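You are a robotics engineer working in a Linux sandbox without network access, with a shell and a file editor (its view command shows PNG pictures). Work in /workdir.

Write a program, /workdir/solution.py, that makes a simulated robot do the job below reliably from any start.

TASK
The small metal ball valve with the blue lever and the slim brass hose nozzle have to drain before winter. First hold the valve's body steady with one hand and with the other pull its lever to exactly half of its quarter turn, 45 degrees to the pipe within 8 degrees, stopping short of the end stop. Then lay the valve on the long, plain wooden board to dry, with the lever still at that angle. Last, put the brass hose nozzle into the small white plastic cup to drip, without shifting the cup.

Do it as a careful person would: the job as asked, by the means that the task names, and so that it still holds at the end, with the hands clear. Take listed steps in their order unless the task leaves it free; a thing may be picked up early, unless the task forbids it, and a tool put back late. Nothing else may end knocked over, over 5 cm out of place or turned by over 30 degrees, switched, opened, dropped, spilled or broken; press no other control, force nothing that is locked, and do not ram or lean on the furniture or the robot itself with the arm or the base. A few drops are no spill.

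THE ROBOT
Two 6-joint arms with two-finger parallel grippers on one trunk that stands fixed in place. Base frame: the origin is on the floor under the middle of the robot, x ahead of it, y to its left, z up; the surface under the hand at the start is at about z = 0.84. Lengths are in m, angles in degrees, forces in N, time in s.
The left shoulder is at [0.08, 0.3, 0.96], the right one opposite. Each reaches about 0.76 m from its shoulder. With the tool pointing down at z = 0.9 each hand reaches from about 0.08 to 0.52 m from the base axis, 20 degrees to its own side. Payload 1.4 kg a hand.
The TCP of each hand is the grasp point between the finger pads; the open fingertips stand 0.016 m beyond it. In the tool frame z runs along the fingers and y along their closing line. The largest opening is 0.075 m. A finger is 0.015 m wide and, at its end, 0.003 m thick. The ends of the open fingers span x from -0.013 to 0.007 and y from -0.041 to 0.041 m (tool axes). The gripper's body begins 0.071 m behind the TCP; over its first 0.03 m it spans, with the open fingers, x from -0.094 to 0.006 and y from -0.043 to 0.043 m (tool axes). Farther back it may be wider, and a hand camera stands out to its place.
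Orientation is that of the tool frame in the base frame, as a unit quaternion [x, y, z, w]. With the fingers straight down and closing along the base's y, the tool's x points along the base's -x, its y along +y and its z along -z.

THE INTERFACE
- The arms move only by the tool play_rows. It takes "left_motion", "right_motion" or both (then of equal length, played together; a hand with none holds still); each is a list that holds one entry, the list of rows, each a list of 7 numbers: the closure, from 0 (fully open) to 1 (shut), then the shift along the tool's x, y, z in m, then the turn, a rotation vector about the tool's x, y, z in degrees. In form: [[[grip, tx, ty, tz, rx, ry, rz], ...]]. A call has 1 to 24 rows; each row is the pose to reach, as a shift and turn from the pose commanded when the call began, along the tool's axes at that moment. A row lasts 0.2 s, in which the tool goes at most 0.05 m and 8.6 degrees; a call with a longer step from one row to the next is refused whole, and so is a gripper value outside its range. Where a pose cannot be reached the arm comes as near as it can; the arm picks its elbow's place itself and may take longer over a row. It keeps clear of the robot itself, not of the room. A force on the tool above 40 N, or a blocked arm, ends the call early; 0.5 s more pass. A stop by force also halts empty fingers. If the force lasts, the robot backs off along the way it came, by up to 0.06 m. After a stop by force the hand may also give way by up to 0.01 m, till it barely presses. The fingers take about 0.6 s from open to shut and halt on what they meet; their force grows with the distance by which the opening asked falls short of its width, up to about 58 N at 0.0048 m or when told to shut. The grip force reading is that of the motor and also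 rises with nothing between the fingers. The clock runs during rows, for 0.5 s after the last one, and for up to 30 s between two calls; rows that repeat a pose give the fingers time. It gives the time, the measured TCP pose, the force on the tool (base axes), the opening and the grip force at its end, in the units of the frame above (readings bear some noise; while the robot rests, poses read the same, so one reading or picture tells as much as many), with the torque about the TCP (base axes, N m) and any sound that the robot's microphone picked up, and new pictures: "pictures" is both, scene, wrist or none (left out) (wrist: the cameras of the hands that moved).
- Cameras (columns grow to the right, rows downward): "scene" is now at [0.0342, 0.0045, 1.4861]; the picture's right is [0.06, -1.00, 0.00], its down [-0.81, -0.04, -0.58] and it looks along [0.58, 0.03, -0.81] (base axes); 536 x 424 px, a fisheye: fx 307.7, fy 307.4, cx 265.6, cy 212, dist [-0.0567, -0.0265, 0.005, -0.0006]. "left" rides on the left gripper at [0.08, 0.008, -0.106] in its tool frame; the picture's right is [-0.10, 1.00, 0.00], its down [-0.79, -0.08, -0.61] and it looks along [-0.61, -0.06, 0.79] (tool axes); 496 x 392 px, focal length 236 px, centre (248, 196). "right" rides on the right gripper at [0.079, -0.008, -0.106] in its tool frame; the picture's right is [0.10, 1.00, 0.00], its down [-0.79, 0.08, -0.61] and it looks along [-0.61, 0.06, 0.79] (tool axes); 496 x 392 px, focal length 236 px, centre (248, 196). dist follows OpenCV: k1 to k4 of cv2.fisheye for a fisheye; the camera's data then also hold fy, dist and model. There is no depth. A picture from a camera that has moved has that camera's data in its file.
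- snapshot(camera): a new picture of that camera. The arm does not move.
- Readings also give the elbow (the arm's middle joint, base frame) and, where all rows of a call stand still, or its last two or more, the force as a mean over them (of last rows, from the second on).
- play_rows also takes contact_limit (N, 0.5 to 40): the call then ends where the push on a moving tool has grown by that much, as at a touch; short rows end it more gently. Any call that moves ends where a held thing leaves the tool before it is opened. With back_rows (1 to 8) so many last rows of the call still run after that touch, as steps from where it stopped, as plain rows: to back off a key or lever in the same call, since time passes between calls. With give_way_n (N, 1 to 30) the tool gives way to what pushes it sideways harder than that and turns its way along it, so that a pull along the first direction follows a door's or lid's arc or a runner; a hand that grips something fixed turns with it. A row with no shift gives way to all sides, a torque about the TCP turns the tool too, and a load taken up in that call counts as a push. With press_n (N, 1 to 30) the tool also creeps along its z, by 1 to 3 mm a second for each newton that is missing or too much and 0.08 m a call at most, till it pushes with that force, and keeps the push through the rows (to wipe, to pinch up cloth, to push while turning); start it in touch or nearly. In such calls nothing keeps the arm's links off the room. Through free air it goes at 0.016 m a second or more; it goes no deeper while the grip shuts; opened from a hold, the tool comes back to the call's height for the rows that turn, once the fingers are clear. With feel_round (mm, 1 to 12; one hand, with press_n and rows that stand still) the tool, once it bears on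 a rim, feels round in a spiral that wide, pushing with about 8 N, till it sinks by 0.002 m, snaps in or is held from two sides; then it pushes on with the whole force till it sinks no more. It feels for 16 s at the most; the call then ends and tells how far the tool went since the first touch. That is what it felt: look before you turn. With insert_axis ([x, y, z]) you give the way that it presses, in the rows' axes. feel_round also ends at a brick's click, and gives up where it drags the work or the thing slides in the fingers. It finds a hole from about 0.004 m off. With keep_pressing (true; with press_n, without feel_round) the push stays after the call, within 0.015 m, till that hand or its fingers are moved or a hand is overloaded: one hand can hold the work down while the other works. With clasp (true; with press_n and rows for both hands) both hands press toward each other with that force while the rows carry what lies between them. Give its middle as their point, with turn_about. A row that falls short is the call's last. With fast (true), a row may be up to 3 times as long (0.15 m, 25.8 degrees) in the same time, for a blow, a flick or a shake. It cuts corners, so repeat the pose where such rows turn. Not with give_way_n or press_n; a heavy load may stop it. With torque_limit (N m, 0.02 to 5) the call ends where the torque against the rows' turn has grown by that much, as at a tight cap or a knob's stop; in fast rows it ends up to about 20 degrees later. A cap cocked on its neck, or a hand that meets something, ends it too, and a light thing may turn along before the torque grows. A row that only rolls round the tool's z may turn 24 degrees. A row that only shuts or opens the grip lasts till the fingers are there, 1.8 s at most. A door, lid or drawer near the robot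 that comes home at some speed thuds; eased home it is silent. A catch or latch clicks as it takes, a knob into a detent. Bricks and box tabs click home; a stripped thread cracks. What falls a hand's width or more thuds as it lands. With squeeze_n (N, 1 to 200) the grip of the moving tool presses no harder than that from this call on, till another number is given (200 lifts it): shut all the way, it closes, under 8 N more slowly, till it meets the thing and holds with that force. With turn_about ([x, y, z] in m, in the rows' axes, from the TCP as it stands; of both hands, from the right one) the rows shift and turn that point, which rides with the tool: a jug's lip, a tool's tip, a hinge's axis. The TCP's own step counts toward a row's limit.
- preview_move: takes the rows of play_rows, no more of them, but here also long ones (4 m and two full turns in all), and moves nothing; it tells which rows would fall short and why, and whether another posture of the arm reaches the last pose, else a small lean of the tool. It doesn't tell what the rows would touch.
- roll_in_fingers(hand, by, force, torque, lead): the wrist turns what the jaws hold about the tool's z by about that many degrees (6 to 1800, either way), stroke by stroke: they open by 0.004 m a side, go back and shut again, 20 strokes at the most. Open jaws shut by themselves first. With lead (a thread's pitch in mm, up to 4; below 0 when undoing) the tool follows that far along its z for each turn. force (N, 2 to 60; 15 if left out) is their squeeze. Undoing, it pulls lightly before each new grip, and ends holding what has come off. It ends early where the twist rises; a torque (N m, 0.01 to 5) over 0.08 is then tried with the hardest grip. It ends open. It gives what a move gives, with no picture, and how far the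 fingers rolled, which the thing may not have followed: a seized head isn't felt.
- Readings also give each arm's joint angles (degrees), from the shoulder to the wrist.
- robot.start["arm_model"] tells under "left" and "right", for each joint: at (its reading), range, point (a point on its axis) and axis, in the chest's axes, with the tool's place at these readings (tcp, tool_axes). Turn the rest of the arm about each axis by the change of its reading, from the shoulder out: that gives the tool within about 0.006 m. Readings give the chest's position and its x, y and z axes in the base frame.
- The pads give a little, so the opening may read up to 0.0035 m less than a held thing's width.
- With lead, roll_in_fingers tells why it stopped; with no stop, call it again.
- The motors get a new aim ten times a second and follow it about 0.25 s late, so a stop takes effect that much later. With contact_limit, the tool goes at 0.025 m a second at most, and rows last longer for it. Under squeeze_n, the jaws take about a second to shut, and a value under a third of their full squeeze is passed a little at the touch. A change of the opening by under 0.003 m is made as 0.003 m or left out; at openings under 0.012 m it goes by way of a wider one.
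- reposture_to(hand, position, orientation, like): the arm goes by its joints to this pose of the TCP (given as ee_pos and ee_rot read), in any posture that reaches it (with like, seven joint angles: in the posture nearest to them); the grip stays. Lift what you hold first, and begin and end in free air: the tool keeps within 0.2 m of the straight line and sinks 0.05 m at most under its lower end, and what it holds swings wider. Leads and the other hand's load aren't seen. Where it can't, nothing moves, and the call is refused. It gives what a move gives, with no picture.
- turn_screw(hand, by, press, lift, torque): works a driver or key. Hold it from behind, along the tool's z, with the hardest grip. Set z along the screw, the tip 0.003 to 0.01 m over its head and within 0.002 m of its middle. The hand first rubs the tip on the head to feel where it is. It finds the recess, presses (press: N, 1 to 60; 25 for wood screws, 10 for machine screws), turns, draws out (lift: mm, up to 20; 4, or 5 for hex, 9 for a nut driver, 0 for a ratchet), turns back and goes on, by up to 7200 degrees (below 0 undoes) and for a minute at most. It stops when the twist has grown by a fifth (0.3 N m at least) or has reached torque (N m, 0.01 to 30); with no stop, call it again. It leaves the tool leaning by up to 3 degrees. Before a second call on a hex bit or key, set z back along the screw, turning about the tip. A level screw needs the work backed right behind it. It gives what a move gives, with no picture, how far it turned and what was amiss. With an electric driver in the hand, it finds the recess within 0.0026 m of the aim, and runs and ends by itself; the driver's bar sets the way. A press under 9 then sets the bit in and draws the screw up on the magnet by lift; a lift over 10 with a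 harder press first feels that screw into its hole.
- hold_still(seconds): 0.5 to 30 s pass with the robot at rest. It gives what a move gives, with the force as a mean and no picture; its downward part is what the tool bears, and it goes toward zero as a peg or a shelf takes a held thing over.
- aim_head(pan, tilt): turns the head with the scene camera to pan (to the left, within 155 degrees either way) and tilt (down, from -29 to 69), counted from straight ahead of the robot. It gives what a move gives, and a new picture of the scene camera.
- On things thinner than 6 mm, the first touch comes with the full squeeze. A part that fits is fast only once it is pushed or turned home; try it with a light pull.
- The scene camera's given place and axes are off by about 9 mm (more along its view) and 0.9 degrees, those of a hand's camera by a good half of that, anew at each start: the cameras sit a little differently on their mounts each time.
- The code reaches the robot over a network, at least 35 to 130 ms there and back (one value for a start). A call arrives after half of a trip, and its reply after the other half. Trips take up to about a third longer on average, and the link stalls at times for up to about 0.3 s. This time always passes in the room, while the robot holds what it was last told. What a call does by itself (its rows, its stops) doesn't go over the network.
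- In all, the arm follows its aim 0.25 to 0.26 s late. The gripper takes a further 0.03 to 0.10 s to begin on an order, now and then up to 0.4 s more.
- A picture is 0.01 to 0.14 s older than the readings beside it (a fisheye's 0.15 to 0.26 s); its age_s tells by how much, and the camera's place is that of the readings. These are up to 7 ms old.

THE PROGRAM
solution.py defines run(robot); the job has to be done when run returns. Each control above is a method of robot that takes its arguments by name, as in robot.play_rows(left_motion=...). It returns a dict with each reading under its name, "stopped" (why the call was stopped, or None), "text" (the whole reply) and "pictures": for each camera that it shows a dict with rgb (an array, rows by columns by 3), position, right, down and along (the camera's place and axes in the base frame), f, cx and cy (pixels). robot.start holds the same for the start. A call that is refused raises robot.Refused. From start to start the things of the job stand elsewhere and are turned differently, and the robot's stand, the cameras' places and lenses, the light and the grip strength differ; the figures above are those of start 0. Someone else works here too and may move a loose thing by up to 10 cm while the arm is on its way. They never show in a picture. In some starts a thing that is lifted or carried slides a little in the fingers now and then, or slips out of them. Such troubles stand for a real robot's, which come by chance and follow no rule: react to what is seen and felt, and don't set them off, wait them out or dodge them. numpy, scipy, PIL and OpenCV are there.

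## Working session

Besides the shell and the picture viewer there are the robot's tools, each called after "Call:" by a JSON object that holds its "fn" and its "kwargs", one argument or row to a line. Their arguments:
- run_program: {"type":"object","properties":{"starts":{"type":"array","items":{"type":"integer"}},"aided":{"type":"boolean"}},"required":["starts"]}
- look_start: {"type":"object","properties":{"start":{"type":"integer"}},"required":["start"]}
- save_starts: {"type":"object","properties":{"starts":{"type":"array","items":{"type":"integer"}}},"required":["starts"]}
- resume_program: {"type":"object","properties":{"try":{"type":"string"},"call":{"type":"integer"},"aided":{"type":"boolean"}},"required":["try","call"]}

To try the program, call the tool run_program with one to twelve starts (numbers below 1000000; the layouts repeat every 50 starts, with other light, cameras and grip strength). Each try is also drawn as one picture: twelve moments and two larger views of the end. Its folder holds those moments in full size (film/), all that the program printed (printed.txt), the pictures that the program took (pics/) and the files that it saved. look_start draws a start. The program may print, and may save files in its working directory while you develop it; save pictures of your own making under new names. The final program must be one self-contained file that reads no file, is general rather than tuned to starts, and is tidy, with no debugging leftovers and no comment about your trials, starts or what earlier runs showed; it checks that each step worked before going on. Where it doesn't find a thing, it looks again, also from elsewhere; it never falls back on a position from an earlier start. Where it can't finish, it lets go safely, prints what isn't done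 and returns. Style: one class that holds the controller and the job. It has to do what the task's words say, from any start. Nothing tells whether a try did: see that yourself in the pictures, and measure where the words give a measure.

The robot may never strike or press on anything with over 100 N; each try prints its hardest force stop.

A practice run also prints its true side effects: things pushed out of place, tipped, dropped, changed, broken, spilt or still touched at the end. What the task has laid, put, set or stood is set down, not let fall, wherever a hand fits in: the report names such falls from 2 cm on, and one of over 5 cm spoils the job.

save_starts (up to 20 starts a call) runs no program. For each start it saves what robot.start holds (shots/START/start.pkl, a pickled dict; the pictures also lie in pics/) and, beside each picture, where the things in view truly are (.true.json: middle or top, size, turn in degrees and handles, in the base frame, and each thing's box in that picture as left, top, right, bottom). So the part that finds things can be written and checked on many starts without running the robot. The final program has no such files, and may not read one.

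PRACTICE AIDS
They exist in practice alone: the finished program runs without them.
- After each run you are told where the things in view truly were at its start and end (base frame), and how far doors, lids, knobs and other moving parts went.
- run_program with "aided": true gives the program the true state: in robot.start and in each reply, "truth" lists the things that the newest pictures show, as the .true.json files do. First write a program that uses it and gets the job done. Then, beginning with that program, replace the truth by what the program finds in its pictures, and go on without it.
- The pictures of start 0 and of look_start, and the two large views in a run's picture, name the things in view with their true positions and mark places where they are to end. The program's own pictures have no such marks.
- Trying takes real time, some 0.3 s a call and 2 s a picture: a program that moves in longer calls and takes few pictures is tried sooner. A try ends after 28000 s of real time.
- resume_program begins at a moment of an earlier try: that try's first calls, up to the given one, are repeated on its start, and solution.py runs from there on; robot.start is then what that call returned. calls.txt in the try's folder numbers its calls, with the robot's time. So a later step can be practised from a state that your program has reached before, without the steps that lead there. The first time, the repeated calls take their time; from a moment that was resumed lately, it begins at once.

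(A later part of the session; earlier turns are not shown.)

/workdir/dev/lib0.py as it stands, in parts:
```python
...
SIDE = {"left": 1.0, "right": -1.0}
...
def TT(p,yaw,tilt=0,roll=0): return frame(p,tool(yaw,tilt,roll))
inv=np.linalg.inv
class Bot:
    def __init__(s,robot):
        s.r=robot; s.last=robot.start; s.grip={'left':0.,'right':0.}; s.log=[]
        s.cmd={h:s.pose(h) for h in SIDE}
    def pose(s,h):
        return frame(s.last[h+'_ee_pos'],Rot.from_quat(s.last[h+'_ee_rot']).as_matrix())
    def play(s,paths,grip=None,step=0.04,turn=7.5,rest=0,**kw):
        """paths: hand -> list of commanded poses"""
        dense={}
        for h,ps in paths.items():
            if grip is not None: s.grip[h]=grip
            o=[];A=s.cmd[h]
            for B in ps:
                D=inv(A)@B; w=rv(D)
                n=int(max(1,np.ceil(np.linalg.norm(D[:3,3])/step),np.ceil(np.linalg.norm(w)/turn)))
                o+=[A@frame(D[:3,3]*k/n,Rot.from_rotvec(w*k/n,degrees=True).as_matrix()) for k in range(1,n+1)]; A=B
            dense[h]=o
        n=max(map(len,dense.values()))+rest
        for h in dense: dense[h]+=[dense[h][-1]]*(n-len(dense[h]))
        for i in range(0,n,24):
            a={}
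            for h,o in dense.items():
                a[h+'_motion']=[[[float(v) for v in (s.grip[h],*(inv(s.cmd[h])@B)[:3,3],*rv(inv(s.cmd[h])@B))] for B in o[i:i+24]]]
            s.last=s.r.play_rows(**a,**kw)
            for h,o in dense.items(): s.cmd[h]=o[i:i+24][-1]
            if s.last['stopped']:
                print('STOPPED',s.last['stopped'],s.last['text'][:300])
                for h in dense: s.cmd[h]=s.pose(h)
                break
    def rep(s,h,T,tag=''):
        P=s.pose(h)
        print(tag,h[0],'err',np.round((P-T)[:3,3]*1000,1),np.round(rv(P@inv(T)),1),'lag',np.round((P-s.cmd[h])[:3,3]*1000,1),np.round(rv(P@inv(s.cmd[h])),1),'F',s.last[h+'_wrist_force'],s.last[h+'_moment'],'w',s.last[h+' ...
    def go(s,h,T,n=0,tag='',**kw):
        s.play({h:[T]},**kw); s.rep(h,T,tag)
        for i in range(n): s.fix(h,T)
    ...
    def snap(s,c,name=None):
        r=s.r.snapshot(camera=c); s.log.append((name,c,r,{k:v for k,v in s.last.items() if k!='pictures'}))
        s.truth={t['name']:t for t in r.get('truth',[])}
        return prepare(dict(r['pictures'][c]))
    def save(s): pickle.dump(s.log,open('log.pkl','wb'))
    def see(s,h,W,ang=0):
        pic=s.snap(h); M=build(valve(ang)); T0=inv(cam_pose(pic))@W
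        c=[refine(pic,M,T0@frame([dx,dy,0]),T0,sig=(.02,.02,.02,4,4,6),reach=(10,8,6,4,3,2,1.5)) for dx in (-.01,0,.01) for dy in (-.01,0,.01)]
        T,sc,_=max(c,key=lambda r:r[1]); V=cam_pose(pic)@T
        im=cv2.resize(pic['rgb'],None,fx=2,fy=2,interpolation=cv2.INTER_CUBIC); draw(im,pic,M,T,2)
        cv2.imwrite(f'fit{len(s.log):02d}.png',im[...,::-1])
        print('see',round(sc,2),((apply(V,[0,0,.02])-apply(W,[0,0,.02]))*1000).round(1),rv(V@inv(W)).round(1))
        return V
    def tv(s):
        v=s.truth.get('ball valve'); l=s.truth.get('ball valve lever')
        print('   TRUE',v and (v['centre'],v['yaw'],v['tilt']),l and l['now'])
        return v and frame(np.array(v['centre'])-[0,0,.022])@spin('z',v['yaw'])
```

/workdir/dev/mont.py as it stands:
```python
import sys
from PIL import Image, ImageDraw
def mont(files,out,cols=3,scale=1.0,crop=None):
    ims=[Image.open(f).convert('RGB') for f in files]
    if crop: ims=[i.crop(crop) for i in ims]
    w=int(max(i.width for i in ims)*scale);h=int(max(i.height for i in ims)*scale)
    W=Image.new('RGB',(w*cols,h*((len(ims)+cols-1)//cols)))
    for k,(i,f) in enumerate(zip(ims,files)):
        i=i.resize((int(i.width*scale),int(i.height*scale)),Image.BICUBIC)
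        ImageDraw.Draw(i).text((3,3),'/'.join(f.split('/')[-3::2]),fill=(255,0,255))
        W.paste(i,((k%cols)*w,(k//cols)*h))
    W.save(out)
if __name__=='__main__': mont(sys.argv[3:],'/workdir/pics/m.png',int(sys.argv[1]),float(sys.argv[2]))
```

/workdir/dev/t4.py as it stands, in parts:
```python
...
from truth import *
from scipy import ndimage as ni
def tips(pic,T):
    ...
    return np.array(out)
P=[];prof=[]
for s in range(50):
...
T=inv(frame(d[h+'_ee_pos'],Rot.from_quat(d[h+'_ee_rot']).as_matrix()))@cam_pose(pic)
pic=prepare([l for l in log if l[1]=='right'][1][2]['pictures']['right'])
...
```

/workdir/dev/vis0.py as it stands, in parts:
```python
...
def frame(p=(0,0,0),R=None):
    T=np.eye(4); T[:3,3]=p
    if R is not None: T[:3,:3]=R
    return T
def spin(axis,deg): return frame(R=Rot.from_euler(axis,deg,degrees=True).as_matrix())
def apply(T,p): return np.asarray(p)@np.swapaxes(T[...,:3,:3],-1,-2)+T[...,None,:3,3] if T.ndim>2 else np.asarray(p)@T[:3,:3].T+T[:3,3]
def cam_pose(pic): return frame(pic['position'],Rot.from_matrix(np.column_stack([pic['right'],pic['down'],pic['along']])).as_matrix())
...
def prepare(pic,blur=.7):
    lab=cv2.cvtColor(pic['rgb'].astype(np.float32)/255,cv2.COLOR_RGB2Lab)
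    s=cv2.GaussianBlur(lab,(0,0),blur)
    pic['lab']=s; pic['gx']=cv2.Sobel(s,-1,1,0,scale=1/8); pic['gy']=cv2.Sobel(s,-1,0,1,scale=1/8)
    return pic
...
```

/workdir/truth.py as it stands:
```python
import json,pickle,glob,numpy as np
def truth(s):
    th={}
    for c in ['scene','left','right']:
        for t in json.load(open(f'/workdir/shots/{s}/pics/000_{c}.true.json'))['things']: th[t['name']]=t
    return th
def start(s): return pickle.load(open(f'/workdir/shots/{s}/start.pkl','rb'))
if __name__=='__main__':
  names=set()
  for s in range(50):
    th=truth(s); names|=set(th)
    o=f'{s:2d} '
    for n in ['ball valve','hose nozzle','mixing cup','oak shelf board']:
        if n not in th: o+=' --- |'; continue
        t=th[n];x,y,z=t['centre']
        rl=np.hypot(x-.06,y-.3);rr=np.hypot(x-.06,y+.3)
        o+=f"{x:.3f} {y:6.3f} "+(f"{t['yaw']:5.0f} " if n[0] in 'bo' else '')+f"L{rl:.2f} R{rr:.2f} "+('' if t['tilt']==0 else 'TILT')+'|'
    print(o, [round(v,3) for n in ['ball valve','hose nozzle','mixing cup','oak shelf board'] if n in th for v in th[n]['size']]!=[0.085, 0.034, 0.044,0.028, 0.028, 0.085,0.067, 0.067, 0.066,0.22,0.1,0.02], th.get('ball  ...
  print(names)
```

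```bash
cd /workdir/dev; python3 - <<'E'
s=open('lib0.py').read()
s=s.replace("        return prepare(dict(r['pictures'][c]))","""        pic=prepare(dict(r['pictures'][c]))
        if c in s.off: pic['position']=pic['position']+s.pose(c)[:3,:3]@s.off[c]
        return pic
    def calib(s,h):
        s.off.pop(h,None); pic=s.snap(h); T=inv(s.pose(h))@cam_pose(pic); t=tips(pic,T)
        if t is None: print('no tips'); return
        r=np.c_[(t-[pic['cx']-.5,pic['cy']-.5])/pic['f'],[1,1]]@T[:3,:3].T; r/=np.linalg.norm(r,axis=1)[:,None]
        A=[np.eye(3)-np.outer(v,v) for v in r]
        o=np.linalg.solve(sum(A),sum(a@[.0049,y,.016] for a,y in zip(A,(-.0396,.0396))))
        s.off[h]=o-T[:3,3]; print('calib',h,(s.off[h]*1000).round(1))""")
s=s.replace("s.log=[]\n","s.log=[]; s.off={}\n")
s=s.replace("            if s.last['stopped']:","            if 'short' in s.last['text']: print('SHORT',[l for l in s.last['text'].split('\\n') if 'short' in l])\n            if s.last['stopped']:")
t=open('t4.py').read(); t=t[t.index('from scipy'):t.index('P=[];prof')]
s=s.replace('class Bot',t+'class Bot')
open('lib0.py','w').write(s)
E
cat > e3.py <<'E'

def run(robot):
    b=Bot(robot)
    b.last=robot.aim_head(pan=0,tilt=50); b.snap('scene'); W=b.tv()
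    b.calib('right')
    b.play({h:[frame([0,0,.1])@b.pose(h)] for h in SIDE})
    b.go('left',TT([.40,.12,1.0],-30,10)); b.calib('left'); b.go('left',TT([.33,.25,1.05],-20,30))
    G=TT([-.030,0,.017],0,40)
    b.go('right',frame([0,0,.05])@W@G@frame([0,0,-.05]))
    b.go('right',W@G@frame([0,0,-.05]))
    for t in (.5,1,2):
        b.last=robot.hold_still(seconds=t); b.rep('right',b.cmd['right'],'wait')
    V=b.see('right',W)
    b.go('right',V@G@frame([0,0,-.02]),n=1)
    V=b.see('right',V)
    b.go('right',V@G,n=1)
    V=b.see('right',V)
    b.play({'right':[b.cmd['right']]},grip=1,rest=4); b.rep('right',V@G,'shut')
    b.go('right',frame([0,0,.08])@b.cmd['right']); b.snap('right'); b.tv()
    H=frame([.45,.03,.985],Rot.from_euler('ZYX',[87,-5,-78],degrees=True).as_matrix())
    b.go('right',H@G,n=1); b.snap('right'); b.snap('scene'); b.tv()
    L=TT([.034,0,.052],0,-60)
    b.go('left',H@L@frame([0,0,-.07]),n=1)
    V=b.see('left',H)
    b.go('left',V@L@frame([0,0,-.03]),n=1,grip=.45)
    V=b.see('left',V)
    b.go('left',V@L,n=1)
    V=b.see('left',V); b.snap('scene'); b.tv()
    b.play({'left':[b.cmd['left']]},grip=1,rest=4); b.rep('left',V@L,'shut'); b.rep('right',H@G)
    V=b.see('left',V); b.tv()
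    C=b.cmd['left']; P=b.pose('left')
    for a in (10,20,30,40,50,55,50):
        X=V@spin('z',-a)@inv(V)
        b.play({'left':[X@C]},turn=4); b.rep('left',X@P,a); b.rep('right',H@G)
        b.snap('left'); b.tv()
    b.snap('scene'); b.snap('right')
    b.play({'left':[b.cmd['left']]},grip=.6,rest=4); b.rep('left',X@P,'open'); b.rep('right',H@G)
    b.see('left',V,45); b.tv()
    b.go('left',b.cmd['left']@frame([0,0,-.04]))
    b.see('left',V,45); b.tv()
    b.save()
E
cat vis0.py lib0.py e3.py > ../solution.py
```

```text
(no output)
```

Call:
{"fn": "run_program", "kwargs": {
  "starts": [20],
  "aided": true
}}

```text
start 20: the program ran to its end; ended at 46 s after 58 calls; force stops 0; side effects: spare ball valve is still touched; picture: runs/007_start20/film.png
truly, at the start (base frame, m): ball valve middle [0.513, -0.108, 0.862], turned 55.0 degrees; ball valve lever middle [0.522, -0.096, 0.888], turned to 0.0 degrees (shut 90.0, open 0.0); oak shelf board middle [0.471, 0.032, 0.85], turned -173.0 degrees; hose nozzle middle [0.664, -0.053, 0.882], turned -99.0 degrees; mixing cup middle [0.621, 0.173, 0.873], turned 57.0 degrees; chore list middle [0.585, -0.28, 0.84], its own corners [[0.634, -0.206, 0.84], [0.524, -0.215, 0.84], [0.536, -0.355, 0.84], [0.646, -0.345, 0.84]], 100% lying open; trailer hubcap middle [0.49, -0.55, 0.853], turned -90.0 degrees; wheel cloth middle [0.727, -0.447, 0.843], its own corners [[0.796, -0.522, 0.844], [0.799, -0.383, 0.843], [0.661, -0.375, 0.845], [0.658, -0.514, 0.843]], 100% lying open; tin of paste wax middle [0.78, -0.26, 0.853], turned 90.0 degrees; waxing brush middle [0.743, 0.107, 0.882], turned 90.0 degrees; sanding block middle [0.79, -0.1, 0.855], turned 90.0 degrees
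truly, at the end (base frame, m): ball valve middle [0.42, 0.031, 0.995], turned 87.0 degrees; ball valve lever middle [0.398, 0.039, 1.012], turned to 51.0 degrees (shut 90.0, open 0.0); oak shelf board middle [0.471, 0.032, 0.85], turned -173.0 degrees; hose nozzle middle [0.664, -0.053, 0.882], turned -99.0 degrees; mixing cup middle [0.621, 0.173, 0.873], turned 57.0 degrees; chore list middle [0.585, -0.28, 0.84], its own corners [[0.634, -0.206, 0.84], [0.524, -0.215, 0.84], [0.536, -0.355, 0.84], [0.646, -0.345, 0.84]], 100% lying open; waxing brush middle [0.743, 0.107, 0.882], turned 90.0 degrees; sanding block middle [0.79, -0.1, 0.855], turned 90.0 degrees
truly, parts that move: ball valve lever turns from 90 (shut) to 0 (open) degrees: 0 at the start, 0 to 51 on the way, 51 at the end
3, 1.004], 89.0, 80) 2.0
20 l err [ 4.8 -3.5 10.9] [-3.6  2.4  1.4] lag [ 3.2 -1.3 10.2] [-3.6  2.3  1.4] F [-2.1, 0.5, -1.6] [-0.98, 0.17, 0.47] w 0.0145 56.1
 r err [ 3.3 -5.4  6.4] [ 4.9  0.2 -2.5] lag [  1.1  -9.7 -13.1] [ 2.3  3.5 -2.5] F [-1.7, -1.4, -3.0] [0.79, -0.17, -0.49] w 0.0256 55.9
   TRUE ([0.423, 0.027, 1.01], 87.0, 80) 6.4
30 l err [ 6.2 -3.3 15.6] [-4.3  1.7  2.8] lag [ 4.7 -1.  15.3] [-4.4  1.6  2.7] F [-3.7, 3.5, -1.3] [-1.14, 0.22, 0.46] w 0.0149 56.4
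 r err [ 4.3 -7.2 11.9] [ 6.4 -0.5 -3.3] lag [  2.1 -11.5  -7.6] [ 3.8  2.9 -3.3] F [-2.5, -1.4, -3.3] [1.04, -0.25, -0.43] w 0.0258 55.7
   TRUE ([0.425, 0.025, 1.017], 85.0, 81) 10.8
40 l err [ 4.5 -2.6  5.9] [-1.3 -0.3  1. ] lag [ 3.  -0.2  6. ] [-1.4 -0.4  0.9] F [-4.9, 2.5, -2.5] [-0.28, -0.15, 0.18] w 0.0137 56.4
 r err [ 2.9 -5.6  1.3] [ 2.   0.  -1.9] lag [  0.7  -9.9 -18.2] [-0.7  3.3 -2. ] F [-2.5, -0.1, -1.8] [0.28, 0.04, -0.25] w 0.0256 56.1
   TRUE ([0.423, 0.028, 1.003], 86.0, 80) 34.8
50 l err [ 4.2 -1.7  4.9] [-1.4 -0.8  0.9] lag [2.9 0.6 5.4] [-1.5 -0.8  0.7] F [-5.0, 3.1, -2.6] [-0.26, -0.14, 0.07] w 0.0137 55.8
 r err [ 2.4 -5.2  0.5] [ 1.7  0.2 -1.7] lag [  0.2  -9.5 -19. ] [-0.9  3.5 -1.9] F [-1.1, -0.8, -1.4] [0.23, 0.06, -0.16] w 0.0256 56.4
   TRUE ([0.423, 0.028, 1.002], 86.0, 80) 45.3
55 l err [ 4.1 -2.1  4.2] [-0.8 -0.6  0.4] lag [2.8 0.2 5. ] [-0.9 -0.6  0.3] F [-4.3, 2.8, -3.9] [-0.25, -0.18, 0.0] w 0.0137 56.0
 r err [ 2.3 -5.1 -0. ] [ 1.7  0.2 -1.7] lag [  0.1  -9.4 -19.5] [-1.   3.5 -1.8] F [-1.3, -1.4, -0.7] [0.2, 0.08, -0.09] w 0.0256 56.0
   TRUE ([0.423, 0.028, 1.002], 86.0, 79) 50.9
50 l err [ 4.5 -1.2 -1. ] [ 1.  -0.6  0.2] lag [ 3.2  1.1 -0.5] [ 0.9 -0.6  0.1] F [4.4, -3.1, 4.0] [0.13, 0.01, 0.09] w 0.0137 55.8
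 r err [ 1.9 -5.  -5.3] [-0.8  0.3 -1.3] lag [ -0.3  -9.3 -24.8] [-3.5  3.6 -1.6] F [-0.9, -1.1, 0.0] [0.01, 0.06, -0.11] w 0.0256 55.5
   TRUE ([0.422, 0.029, 0.995], 86.0, 79) 51.0
open l err [ 2.7 -0.8 -4.2] [0.9 0.  0.1] lag [ 1.4  1.5 -3.7] [ 0.8 -0.   0. ] F [3.4, -1.5, 1.7] [0.12, -0.05, -0.01] w 0.0296 0.0
 r err [ 1.1 -3.3 -5.2] [-0.7  0.5 -0.6] lag [ -1.1  -7.6 -24.7] [-3.4  3.7 -0.9] F [-1.0, -2.5, -0.4] [-0.15, 0.06, -0.05] w 0.0256 56.3
see 0.48 [ 3.1  0.2 -3.1] [2.9 4.6 1.5]
   TRUE ([0.421, 0.03, 0.995], 87.0, 79) 51.0
 l err [-0.9 -0.7 -7.1] [0.5 0.6 0.3] lag [-0.9 -0.7 -7.1] [0.5 0.6 0.3] F [0.2, -0.9, -1.6] [-0.03, -0.08, 0.05] w 0.0296 0.0
see 0.5 [ 6.8  0.3 -6.9] [3.9 4.6 1.7]
   TRUE ([0.42, 0.031, 0.995], 87.0, 79) 51.0
```

```bash
cd /workdir; head -42 runs/007_start20/printed.txt | cut -c1-150; python3 dev/mont.py 3 1 runs/007_start20/fit{08,11,13,22}.png >/dev/null 2>&1; ls runs/007_start20/ runs/007_start20/pics | grep png | tr '\n' ' '
```

```text
   TRUE ([0.513, -0.108, 0.862], 55.0, 0) 0.0
calib right [ 2.   2.9 -2. ]
 l err [-1.3  2.5 -0.9] [0.  0.  0.4] lag [-1.3  2.5 -0.9] [0.  0.  0.4] F [-7.1, 3.5, -5.0] [0.0, 0.06, 0.06] w 0.075 0.0
calib left [-1.2 -5.5  1.6]
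 l err [-0.1 -0.9  0.9] [0.4 0.4 0.3] lag [-0.1 -0.9  0.9] [0.4 0.4 0.3] F [3.0, -2.0, 3.7] [0.01, 0.1, 0.07] w 0.075 0.0
 r err [ 0.7 -2.2  5.3] [-0.2 -0.2 -0.8] lag [ 0.7 -2.2  5.3] [-0.2 -0.2 -0.8] F [0.6, -0.6, 1.6] [-0.03, 0.12, -0.09] w 0.075 0.0
 r err [ 1.5 -1.8  6.2] [-0.2 -0.2 -0.8] lag [ 1.5 -1.8  6.2] [-0.2 -0.2 -0.8] F [1.8, 0.8, 3.2] [-0.08, 0.09, -0.08] w 0.075 0.0
wait r err [ 1.3 -1.6  6. ] [-0.2 -0.2 -0.8] lag [ 1.3 -1.6  6. ] [-0.2 -0.2 -0.8] F [0.4, -0.2, 1.3] [-0.04, 0.09, -0.06] w 0.075 0.0
wait r err [ 1.2 -1.5  5.8] [-0.2 -0.2 -0.8] lag [ 1.2 -1.5  5.8] [-0.2 -0.2 -0.8] F [-0.2, 0.5, 2.0] [-0.03, 0.05, -0.07] w 0.075 0.0
wait r err [ 1.2 -1.8  5.5] [-0.2 -0.2 -0.8] lag [ 1.2 -1.8  5.5] [-0.2 -0.2 -0.8] F [-0.4, -0.9, 1.9] [-0.03, 0.06, -0.04] w 0.075 0.0
see 0.53 [  0.3  -0.5 -12.3] [-3.3  2.5 -0.5]
 r err [-2.2 -0.5  2.2] [0.1 0.2 0. ] lag [-2.2 -0.5  2.2] [0.1 0.2 0. ] F [-7.4, -2.2, -0.4] [0.02, -0.04, 0.14] w 0.075 0.0
  fix r err [-1.  -0.3 -0.7] [-0.1  0.4  0.1] lag [-3.2 -0.7  1.5] [-0.   0.5  0.1] F [-4.4, -2.3, 0.1] [-0.02, 0.04, 0.01] w 0.075 0.1
see 0.46 [-0.5  0.2  2.6] [0.1 1.4 1.2]
 r err [-1.1 -2.   1.1] [-0.3  0.  -0.3] lag [-1.1 -2.   1.1] [-0.3  0.  -0.3] F [-3.7, -1.2, 0.1] [-0.02, 0.02, -0.01] w 0.075 0.1
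  fix r err [-0.6 -1.6  0.8] [-0.1 -0.  -0.3] lag [-1.7 -3.6  2. ] [-0.4 -0.  -0.6] F [-7.0, -2.0, -0.3] [-0.05, 0.03, -0.03] w 0.075 0.1
see 0.5 [0.8 0.5 1.1] [-0.3 -2.2 -0.6]
shut r err [-0.3 -1.4  0. ] [0.3 2.2 0.5] lag [-0.8 -2.7  1.8] [-0.3  0.1 -0.5] F [-3.7, -0.9, 0.6] [0.02, -0.07, -0.01] w 0.0256 56.0
 r err [ -6.9  -4.6 -17.7] [-1.2  2.9 -0.5] lag [ -6.9  -4.6 -17.7] [-1.2  2.9 -0.5] F [-1.1, -0.3, -5.7] [-0.03, -0.04, 0.01] w 0.0256 56.2
   TRUE ([0.507, -0.109, 0.921], 55.0, 3) 0.0
 r err [ -2.2  -4.3 -19.5] [-2.7  3.3 -0.2] lag [ -2.2  -4.3 -19.5] [-2.7  3.3 -0.2] F [0.8, -1.1, 0.6] [-0.11, 0.1, 0.04] w 0.0256 56.9
  fix r err [-0.5 -1.4 -5.4] [-0.7  0.7  0.2] lag [ -2.7  -5.7 -24.9] [-3.4  4.  -0. ] F [-1.3, -1.8, -0.8] [-0.14, 0.13, -0.03] w 0.0256 56.0
   TRUE ([0.417, 0.033, 0.995], 90.0, 80) -0.0
 l err [2.5 1.9 3.3] [ 0.2 -0.8  0.6] lag [2.5 1.9 3.3] [ 0.2 -0.8  0.6] F [-0.7, 0.3, 4.7] [0.08, 0.04, 0.05] w 0.075 0.1
  fix l err [ 0.1 -0.  -2.5] [-0.1  0.3  0.2] lag [2.7 1.9 0.9] [ 0.1 -0.5  0.8] F [-0.1, 0.4, 1.4] [0.03, 0.01, 0.07] w 0.075 0.0
see 0.62 [-8.9  0.5  6.8] [0.2 0.1 2.9]
 l err [-0.1  1.3  1.8] [-0.1 -0.4 -0. ] lag [-0.1  1.3  1.8] [-0.1 -0.4 -0. ] F [-1.8, 0.5, 1.3] [0.0, -0.06, -0.05] w 0.0409 0.1
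  fix l err [-1.1  0.4 -1.4] [ 0.2  0.5 -0.2] lag [-1.3  1.7  0.5] [ 0.1  0.1 -0.2] F [-1.8, 1.0, -1.3] [-0.04, -0.07, -0.05] w 0.0409 0.1
see 0.61 [ 1.  -2.3 -0. ] [ 0.3  0.4 -2.2]
 l err [-3.2  2.4 -2.1] [ 0.1  0.5 -0.2] lag [-3.2  2.4 -2.1] [ 0.1  0.5 -0.2] F [-6.6, 2.5, 0.9] [-0.03, -0.03, -0.02] w 0.0409 0.1
  fix l err [ 0.2 -0.7  0. ] [ 0.2 -0.2  0.3] lag [-2.9  1.7 -2.1] [0.3 0.3 0.1] F [-4.2, 1.9, 0.4] [0.03, -0.03, -0.07] w 0.0409 0.2
see 0.61 [0.7 0.2 0.6] [ 0.1 -0.1  2.1]
   TRUE ([0.417, 0.033, 0.995], 90.0, 80) -0.0
shut l err [2.  0.2 0.1] [-0.3 -0.5 -2. ] lag [-1.7  1.7 -1.4] [-0.1 -0.1 -0.1] F [-2.9, 0.5, 0.2] [-0.01, -0.01, -0.01] w 0.0137 55.8
 r err [-0.4 -1.3 -5.9] [-0.8  0.6  0. ] lag [ -2.6  -5.6 -25.4] [-3.5  3.8 -0.2] F [-2.0, -3.1, -0.4] [-0.08, 0.08, 0.11] w 0.0256 55.4
see 0.53 [ 0.8 -0.2 -0.1] [ 1.3 -2.1 -0.3]
   TRUE ([0.418, 0.033, 0.994], 90.0, 80) -0.0
10 l err [ 2.6 -1.7  6.9] [-2.3  1.2  0.4] lag [1.  0.3 5.9] [-2.4  1.1  0.3] F [3.3, 1.1, -2.4] [-0.77, 0.01, 0.04] w 0.0139 56.1
 r err [ 1.6 -2.8  1.6] [ 3.1  0.7 -1.2] lag [ -0.6  -7.1 -17.9] [ 0.4  4.  -1.3] F [0.3, 0.9, -3.2] [0.53, -0.07, -0.12] w 0.0256 56.1
   TRUE ([0.42, 0.03, 1.004], 89.0, 80) 2.0
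20 l err [ 4.8 -3.5 10.9] [-3.6  2.4  1.4] lag [ 3.2 -1.3 10.2] [-3.6  2.3  1.4] F [-2.1, 0.5, -1.6] [-0.98, 0.17, 0.47] w 0.0145 56.1
 r err [ 3.3 -5.4  6.4] [ 4.9  0.2 -2.5] lag [  1.1  -9.7 -13.1] [ 2.3  3.5 -2.5] F [-1.7, -1.4, -3.0] [0.79, -0.17, -0.49] w 0.0256 55.9
film.png fit04.png fit05.png fit06.png fit10.png fit11.png fit12.png fit14.png fit24.png fit25.png 000_left.png 000_right.png 000_scene.png 001_scene.png 002_scene.png 003_right.png 006_left.png 015_right.png 018_right.png 021_right.png 025_right.png 028_right.png 029_scene.png 032_left.png 036_left.png 039_left.png 040_scene.png 042_left.png 044_left.png 046_left.png 049_left.png 051_left.png 053_left.png 055_left.png 057_left.png 058_scene.png 059_right.png 061_left.png 063_left.png 
```

```bash
cd /workdir; python3 -c "
from PIL import Image
R='runs/007_start20/'
fs=[R+'pics/'+f+'.png' for f in ['032_left','039_left','049_left','053_left','063_left','058_scene']]
W=Image.new('RGB',(1500,800))
for k,f in enumerate(fs):
    i=Image.open(f)
    i=i.crop((123,60,373,260)) if 'left' in f else i.crop((143,120,393,320))
    W.paste(i.resize((500,400),Image.BICUBIC),((k%3)*500,(k//3)*400))
W.save('pics/z.png')"
```

```text
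(no output)
```

View /workdir/pics/z.png

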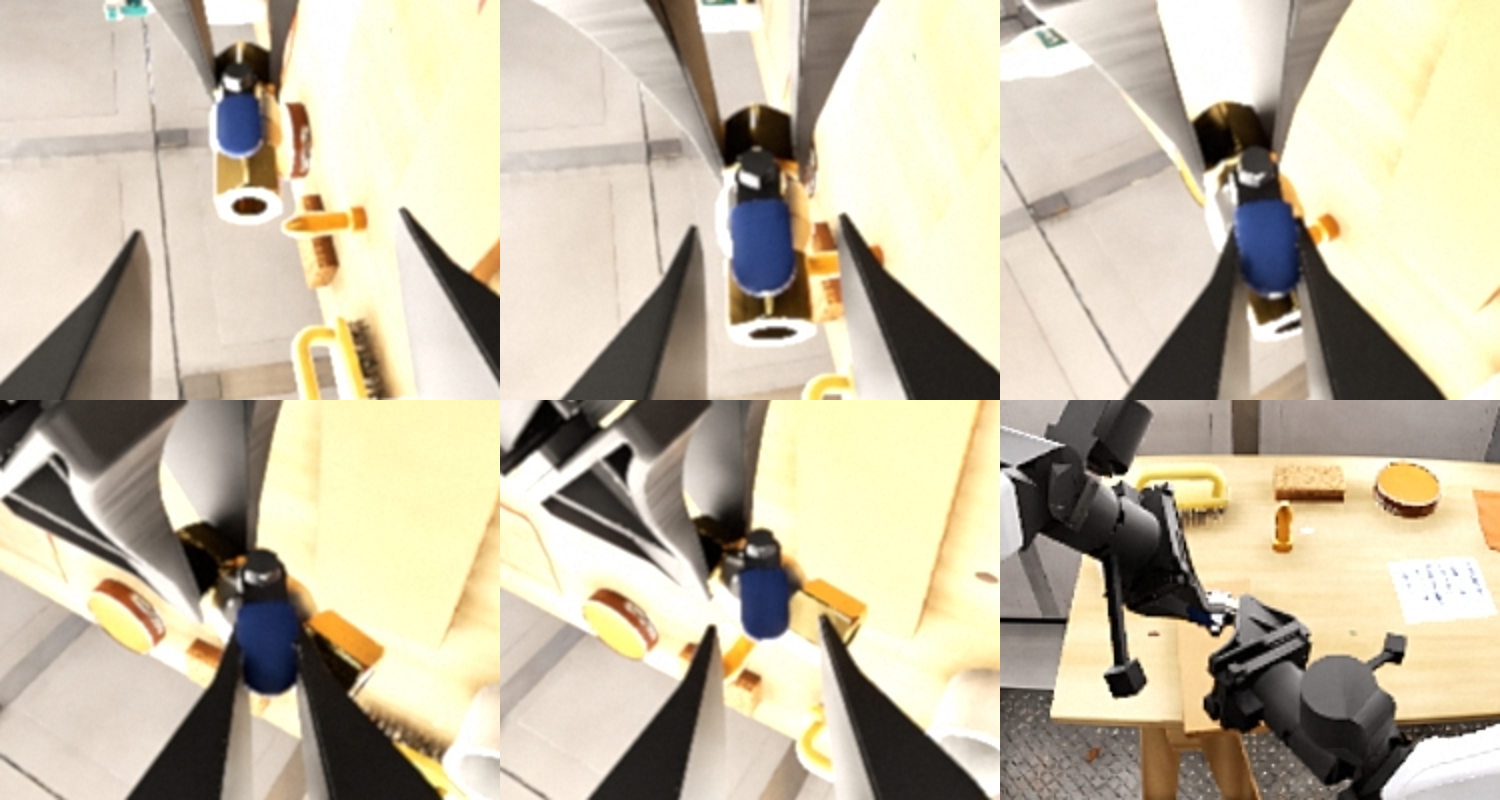

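```bash
cd /workdir/dev; cat > e4.py <<'E'

def run(robot):
    b=Bot(robot); rep=b.rep; b.rep=lambda *a:None
    b.last=robot.aim_head(pan=0,tilt=50); b.snap('scene'); W=b.tv()
    b.calib('right')
    b.play({h:[frame([0,0,.1])@b.pose(h)] for h in SIDE})
    b.go('left',TT([.40,.12,1.0],-30,10)); b.calib('left'); b.go('left',TT([.33,.25,1.05],-20,30))
    c=W[:3,3]; yaw=np.degrees(np.arctan2(W[1,0],W[0,0])); az=np.degrees(np.arctan2(c[1]+.3,c[0]-.06))
    turn=(az-yaw+180)%360-180; sg=np.sign(turn)
    def tip(V,a,dz=0):
        q=apply(V,[.038*np.cos(np.radians(a)),.038*np.sin(np.radians(a)),.023+dz])
        return TT(q-.015*np.array([np.cos(np.radians(az)),np.sin(np.radians(az)),0]),az,45)
    b.go('right',tip(W,-sg*55,.07)@frame([0,0,-.03]),n=1); V=b.see('right',W)
    b.go('right',tip(V,-sg*55,.045),n=1,grip=1); V=b.see('right',V)
    b.go('right',tip(V,-sg*55),n=2,step=.015); b.snap('right'); b.tv()
    bias=b.cmd['right'][:3,3]-tip(V,-sg*55)[:3,3]
    A=np.arange(-55,abs(turn)-30+.1,10)
    for i in range(1,len(A),3):
        b.play({'right':[frame(bias)@tip(V,sg*a) for a in A[i:i+3]]}); b.snap('right'); print('expect',yaw+sg*(A[i:i+3][-1]+30)); W=b.tv()
    b.go('right',tip(V,sg*(A[-1]-15))); b.go('right',tip(V,sg*(A[-1]-15),.07)@frame([0,0,-.03])); b.snap('right'); W=b.tv()
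    G=TT([-.031,0,.021],0,40)
    b.go('right',frame([0,0,.02])@W@G@frame([0,0,-.05]),grip=0.1)
    V=b.see('right',W)
    b.go('right',V@G@frame([0,0,-.02]),n=1)
    V=b.see('right',V)
    b.go('right',V@G,n=1)
    b.play({'right':[b.cmd['right']]},grip=1,rest=4); rep('right',V@G,'shut')
    b.go('right',frame([0,0,.10])@b.cmd['right']); b.snap('right'); b.tv()
    H=frame([.45,.03,.985],Rot.from_euler('ZYX',[87,-5,-78],degrees=True).as_matrix())
    b.go('right',H@G,n=1); b.snap('right'); b.snap('scene'); b.tv()
    L=TT([.033,0,.056],0,-66)
    b.go('left',H@L@frame([0,0,-.07]),n=1)
    V=b.see('left',H)
    b.go('left',V@L@frame([0,0,-.03]),n=1,grip=.45); B=b.cmd['left']
    V=b.see('left',V)
    b.go('left',V@L,n=1)
    b.play({'left':[b.cmd['left']]},grip=1,rest=4); rep('left',V@L,'shut')
    V=b.see('left',V); b.tv()
    C=b.cmd['left']; P=b.pose('left')
    for a in (10,20,30,40,50,45):
        X=V@spin('z',-a)@inv(V)
        b.play({'left':[X@C]},turn=4); rep('left',X@P,a)
        b.snap('left'); b.tv()
    b.play({'left':[b.cmd['left']]},grip=.6,rest=4)
    b.go('left',b.cmd['left']@frame([0,0,-.035]))
    b.see('left',V,45); b.tv()
    b.go('left',B@frame([0,0,-.02]),grip=0); b.see('left',V,45)
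    b.save()
E
cat vis0.py lib0.py e4.py > ../solution.py
```

```text
(no output)
```

Call:
{"fn": "run_program", "kwargs": {
  "starts": [0,25],
  "aided": true
}}

```text
start 0: the program ran to its end; ended at 61 s after 71 calls; force stops 0; side effects: spare ball valve is still touched; picture: runs/008_start0/film.png
truly, at the start (base frame, m): ball valve middle [0.577, -0.099, 0.862], turned -89.0 degrees; ball valve lever middle [0.577, -0.114, 0.888], turned to 0.0 degrees (shut 90.0, open 0.0); oak shelf board middle [0.432, -0.077, 0.85], turned -127.0 degrees; hose nozzle middle [0.578, 0.022, 0.882], turned -46.0 degrees; mixing cup middle [0.571, 0.13, 0.873], turned -45.0 degrees; chore list middle [0.535, -0.28, 0.84], its own corners [[0.584, -0.206, 0.84], [0.474, -0.215, 0.84], [0.486, -0.355, 0.84], [0.596, -0.345, 0.84]], 100% lying open; trailer hubcap middle [0.44, -0.55, 0.853], turned -90.0 degrees; wheel cloth middle [0.677, -0.447, 0.843], its own corners [[0.746, -0.522, 0.844], [0.749, -0.383, 0.843], [0.611, -0.375, 0.845], [0.608, -0.514, 0.843]], 100% lying open; tin of paste wax middle [0.73, -0.26, 0.853], turned 90.0 degrees; sanding block middle [0.74, -0.1, 0.855], turned 90.0 degrees; waxing brush middle [0.72, 0.06, 0.882], turned 90.0 degrees
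truly, at the end (base frame, m): ball valve middle [0.432, 0.029, 0.975], turned 83.0 degrees; ball valve lever middle [0.411, 0.041, 0.991], turned to 48.6 degrees (shut 90.0, open 0.0); oak shelf board middle [0.432, -0.077, 0.85], turned -127.0 degrees; hose nozzle middle [0.578, 0.022, 0.882], turned -46.0 degrees; mixing cup middle [0.571, 0.13, 0.873], turned -45.0 degrees; waxing brush middle [0.72, 0.06, 0.882], turned 90.0 degrees; chore list middle [0.535, -0.28, 0.84], its own corners [[0.584, -0.206, 0.84], [0.474, -0.215, 0.84], [0.486, -0.355, 0.84], [0.596, -0.345, 0.84]], 100% lying open; sanding block middle [0.74, -0.1, 0.855], turned 90.0 degrees; tin of paste wax middle [0.73, -0.26, 0.853], turned 90.0 degrees
truly, parts that move: ball valve lever turns from 90 (shut) to 0 (open) degrees: 0 at the start, 0 to 48.8 on the way, 48.6 at the end; spray bottle trigger turns from 0 (shut) to 20 (open) degrees: -0 at the start, -0 to -0 on the way, -0 at the end
   TRUE ([0.577, -0.099, 0.862], -89.0, 0) 0.0
calib right [-1.4  2.8  3.8]
no tips
see 0.69 [3.7 5.3 3.5] [ 2.9 -0.5 -1.8]
see 0.68 [-0.1 -0.5  0. ] [ 0.9 -1.5  0.3]
   TRUE ([0.577, -0.099, 0.862], -89.0, 0) 0.0
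expect -84.00000000000001
   TRUE ([0.577, -0.099, 0.862], -89.0, 0) 0.0
expect -54.000000000000014
   TRUE ([0.583, -0.099, 0.862], -70.0, 0) 0.0
expect -24.000000000000014
   TRUE ([0.591, -0.097, 0.862], -44.0, 0) 0.0
expect 5.999999999999986
   TRUE ([0.596, -0.093, 0.862], -22.0, 0) 0.0
expect 15.999999999999986
   TRUE ([0.598, -0.09, 0.862], -13.0, 0) 0.0
   TRUE ([0.598, -0.09, 0.862], -13.0, 0) 0.0
see 0.62 [1.9 3.7 3.1] [ 3.2 -0.6 -2. ]
see 0.54 [-0.9 -3.8  0.4] [ 0.6 -0.6 -0.2]
shut r err [-0.8 -0.3 -2.6] [-0.4  0.2  0.1] lag [-1.7  1.8  4.7] [-0.1 -0.4 -0. ] F [-4.5, -1.5, 0.0] [-0.03, -0.13, -0.05] w 0.0257 58.6
   TRUE ([0.591, -0.092, 0.931], -13.0, 4) -0.0
   TRUE ([0.428, 0.031, 0.977], 88.0, 79) -0.0
see 0.63 [  4.1 -10.6 -18.5] [-4.2 -0.8 -2.1]
see 0.63 [0.5 1.2 0.7] [-1.  -0.4 -1. ]
shut l err [1.8 0.  1.6] [ 0.  -0.4 -0.1] lag [-0.8  1.7  2.2] [ 0.2 -0.1 -0.1] F [-1.7, 2.5, 1.4] [0.06, 0.06, -0.07] w 0.0243 57.7
see 0.58 [ 1.4 -0.4 -1. ] [ 0.8 -1.2  0.6]
   TRUE ([0.428, 0.032, 0.976], 88.0, 79) -0.0
10 l err [ 0.5 -0.1 -0.4] [-1.2 -1.  -0.9] lag [-0.4  1.2  2.1] [-1.  -1.1 -1. ] F [0.1, 0.3, -3.0] [-0.39, -0.17, 0.02] w 0.0243 58.0
   TRUE ([0.43, 0.031, 0.981], 87.0, 78) -0.0
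20 l err [1.7 0.1 4.4] [-2.   0.4 -0.3] lag [0.8 1.  7. ] [-1.8  0.3 -0.4] F [-0.9, 1.5, -0.9] [-0.29, -0.03, 0.05] w 0.0135 58.2
   TRUE ([0.434, 0.027, 0.981], 81.0, 78) 16.0
30 l err [1.8 0.8 0.7] [-2.1 -0.2 -0.3] lag [1.  1.3 3.4] [-1.9 -0.2 -0.5] F [1.0, 2.5, -0.8] [-0.3, -0.08, -0.21] w 0.0135 57.7
   TRUE ([0.434, 0.027, 0.978], 82.0, 78) 26.7
40 l err [1.1 2.4 0.8] [-0.8 -0.8 -0.2] lag [0.2 2.5 3.5] [-0.6 -0.9 -0.3] F [1.4, 2.9, 0.1] [-0.15, -0.01, -0.19] w 0.0135 57.9
   TRUE ([0.433, 0.028, 0.978], 82.0, 78) 38.1
50 l err [ 1.   3.8 -0.4] [-0.4 -1.  -0.5] lag [0.1 3.4 2.4] [-0.1 -1.  -0.7] F [-7.9, 5.5, -2.8] [-0.28, -0.23, -0.16] w 0.0135 58.2
   TRUE ([0.433, 0.029, 0.979], 82.0, 78) 48.8
45 l err [ 1.3  2.1 -5.8] [ 1.3 -0.9 -0.9] lag [ 0.3  2.  -3.1] [ 1.5 -0.9 -1. ] F [5.3, -0.7, 3.5] [0.21, -0.07, -0.14] w 0.0135 58.4
   TRUE ([0.432, 0.027, 0.971], 83.0, 78) 48.6
see 0.48 [ 3.5  1.9 -3.2] [-0.2  3.7 -3.5]
   TRUE ([0.432, 0.028, 0.974], 83.0, 78) 48.6
see 0.65 [ 0.7  2.4 -1.9] [-0.2  3.2 -0.8]

start 25: the program ran to its end; ended at 58 s after 69 calls; force stops 0; side effects: spare ball valve is still touched; picture: runs/008_start25/film.png
truly, at the start (base frame, m): ball valve middle [0.573, -0.068, 0.862], turned 104.0 degrees; ball valve lever middle [0.569, -0.054, 0.888], turned to 0.0 degrees (shut 90.0, open 0.0); oak shelf board middle [0.478, 0.094, 0.85], turned 176.0 degrees; hose nozzle middle [0.734, 0.093, 0.882], turned -151.0 degrees; mixing cup middle [0.701, 0.194, 0.873], turned 103.0 degrees; chore list middle [0.585, -0.28, 0.84], its own corners [[0.634, -0.206, 0.84], [0.524, -0.215, 0.84], [0.536, -0.355, 0.84], [0.646, -0.345, 0.84]], 100% lying open; trailer hubcap middle [0.49, -0.55, 0.853], turned -90.0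 degrees; wheel cloth middle [0.727, -0.447, 0.843], its own corners [[0.796, -0.522, 0.844], [0.799, -0.383, 0.843], [0.661, -0.375, 0.845], [0.658, -0.514, 0.843]], 100% lying open; tin of paste wax middle [0.78, -0.26, 0.853], turned 90.0 degrees; sanding block middle [0.79, -0.1, 0.855], turned 90.0 degrees
truly, at the end (base frame, m): ball valve middle [0.421, 0.036, 0.989], turned 91.0 degrees; ball valve lever middle [0.398, 0.045, 1.005], turned to 45.6 degrees (shut 90.0, open 0.0); oak shelf board middle [0.478, 0.094, 0.85], turned 176.0 degrees; hose nozzle middle [0.734, 0.093, 0.882], turned -151.0 degrees; mixing cup middle [0.701, 0.194, 0.873], turned 103.0 degrees; chore list middle [0.585, -0.28, 0.84], its own corners [[0.634, -0.206, 0.84], [0.524, -0.215, 0.84], [0.536, -0.355, 0.84], [0.646, -0.345, 0.84]], 100% lying open; sanding block middle [0.79, -0.1, 0.855], turned 90.0 degrees; waxing brush middle [0.835, 0.107, 0.882], turned 90.0 degrees
truly, parts that move: ball valve lever turns from 90 (shut) to 0 (open) degrees: 0 at the start, 0 to 45.6 on the way, 45.6 at the end
   TRUE ([0.573, -0.068, 0.862], 104.0, 0) 0.0
calib right [  1.4   4.7 -10.9]
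calib left [0.5 2.1 3.8]
see 0.67 [ 1.8  3.8 -5.1] [ 1.2  1.9 -1.6]
see 0.56 [ 0.8 -2.7  1.9] [ 1.1 -2.2 -0.7]
   TRUE ([0.573, -0.068, 0.862], 104.0, 0) 0.0
expect 99.0
   TRUE ([0.573, -0.068, 0.862], 102.0, 0) 0.0
expect 69.0
   TRUE ([0.578, -0.067, 0.862], 80.0, 0) 0.0
expect 39.0
   TRUE ([0.582, -0.068, 0.862], 60.0, 0) 0.0
expect 29.0
   TRUE ([0.583, -0.069, 0.862], 53.0, 0) 0.0
   TRUE ([0.583, -0.069, 0.862], 53.0, 0) 0.0
see 0.51 [ 1.1  1.  -2.2] [ 0.1  2.1 -1.5]
see 0.54 [-1.1 -0.3  1.2] [-1.7  1.2  0.2]
shut r err [-0.2 -0.4  0.1] [ 0.   0.3 -0. ] lag [ 0.3 -1.   3.9] [ 0.1 -0.4  0.2] F [-6.6, -1.7, 0.3] [0.04, -0.15, 0.02] w 0.0258 59.5
   TRUE ([0.577, -0.071, 0.941], 53.0, 4) 0.0
   TRUE ([0.425, 0.031, 0.988], 91.0, 80) -0.0
see 0.63 [-15.3  -1.   10.6] [-2.9 -3.5  2.1]
see 0.62 [-1.  -1.5  2.5] [-0.7 -0.9 -1.1]
shut l err [ 1.3 -0.9  1.8] [-0.5 -0.4  0. ] lag [-0.2  1.6  0.5] [-0.2 -0.4 -0. ] F [-0.3, 1.1, 1.3] [0.03, -0.07, -0.1] w 0.0136 60.3
see 0.4 [ 0.4 -0.1  1. ] [-0.8 -1.7  0.1]
   TRUE ([0.425, 0.031, 0.989], 90.0, 80) -0.0
10 l err [ 2.1  0.6 -0.8] [-0.6  0.7  0.3] lag [ 1.9  2.1 -0. ] [-0.8  0.3  0.1] F [-0.4, 0.6, -1.9] [-0.18, -0.05, -0.01] w 0.0136 60.2
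   TRUE ([0.424, 0.032, 0.988], 91.0, 80) 8.3
20 l err [ 5.6 -0.6  6.8] [-2.1  1.   1.2] lag [5.4 0.7 7.9] [-2.3  0.6  1.1] F [1.3, 0.1, -2.7] [-0.76, 0.09, 0.18] w 0.0139 59.5
   TRUE ([0.425, 0.032, 0.997], 90.0, 80) 10.6
30 l err [6.4 0.2 3.7] [-0.9 -0.1  1.5] lag [6.3 1.4 4.9] [-1.  -0.4  1.3] F [-1.7, 1.1, -2.1] [-0.33, -0.02, 0.14] w 0.0138 59.2
   TRUE ([0.423, 0.035, 0.994], 91.0, 80) 24.9
40 l err [7.3 0.  3.3] [-0.7 -0.5  1.9] lag [7.1 1.  4.7] [-0.9 -0.8  1.6] F [-4.2, 2.1, -4.0] [-0.34, 0.01, 0.04] w 0.0138 59.5
   TRUE ([0.422, 0.036, 0.994], 91.0, 80) 35.8
50 l err [ 8.4 -0.5  3.1] [-1.3 -0.9  2. ] lag [8.3 0.1 4.7] [-1.5 -1.1  1.7] F [-1.3, 4.4, -4.0] [-0.33, 0.06, -0.1] w 0.0138 59.4
   TRUE ([0.421, 0.037, 0.995], 92.0, 81) 45.6
45 l err [ 8.7 -0.9 -0.3] [ 0.9 -1.1  1.5] lag [ 8.6 -0.1  1.2] [ 0.7 -1.3  1.2] F [5.2, -3.1, 2.0] [0.12, 0.0, 0.11] w 0.0138 59.8
   TRUE ([0.421, 0.036, 0.989], 92.0, 81) 45.6
see 0.54 [9.4 1.8 2.6] [-0.5  1.4  3. ]
   TRUE ([0.421, 0.036, 0.989], 91.0, 81) 45.6
see 0.62 [-1.2  6.9 -0.1] [2.2 2.8 2.6]
```

```bash
cd /workdir/dev; cat > e5.py <<'E'

def run(robot):
    b=Bot(robot); rep=b.rep; b.rep=lambda *a:None
    b.last=robot.aim_head(pan=0,tilt=50); b.snap('scene'); W=b.tv()
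    b.calib('right')
    b.play({h:[frame([0,0,.1])@b.pose(h)] for h in SIDE})
    b.go('left',TT([.40,.12,1.0],-30,10)); b.calib('left'); b.go('left',TT([.33,.25,1.05],-20,30))
    G=TT([-.031,0,.021],0,40)
    b.go('right',frame([0,0,.05])@W@G@frame([0,0,-.05]))
    V=b.see('right',W)
    b.go('right',V@G@frame([0,0,-.02]),n=1)
    V=b.see('right',V)
    b.go('right',V@G,n=1)
    b.play({'right':[b.cmd['right']]},grip=1,rest=4)
    b.go('right',frame([0,0,.10])@b.cmd['right'])
    H=frame([.45,.03,.985],Rot.from_euler('ZYX',[87,-5,-78],degrees=True).as_matrix())
    b.go('right',H@G,n=1); b.last=robot.aim_head(pan=0,tilt=50)
    b.go('left',H@TT([.033,0,.056],0,-66)@frame([0,0,-.07]),n=1)
    V=b.see('left',H)
    for x,z,t in ((33,56,66),(33,60,66),(33,64,66),(33,68,66),(40,56,66),(38,56,80),(38,60,80)):
        L=TT([x/1000,0,z/1000],0,-t)
        b.go('left',V@L@frame([0,0,-.03]),n=1,grip=.45)
        V=b.see('left',V)
        b.go('left',V@L,n=2)
        b.play({'left':[b.cmd['left']]},grip=1,rest=4)
        V=b.see('left',V); b.snap('scene'); D=inv(V)@b.pose('left')
        o=f"{x} {z} {t}: at {(D[:3,3]*1000).round(1)} w {b.last['left_gripper_width']} M"
        C=b.cmd['left']
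        for a in (5,10,15,20,25,30):
            b.play({'left':[V@spin('z',-a)@inv(V)@C]},turn=4); o+=f" {-np.dot(b.last['left_moment'],V[:3,2])*-1:.2f}"
        b.snap('scene'); print(o,'lever',b.truth['ball valve lever']['now'])
        b.play({'left':[V@spin('z',4)@inv(V)@C,C]},turn=3)
        b.play({'left':[b.cmd['left']]},grip=.45,rest=4)
    b.save()
E
cat vis0.py lib0.py e5.py > ../solution.py
```

```text
(no output)
```

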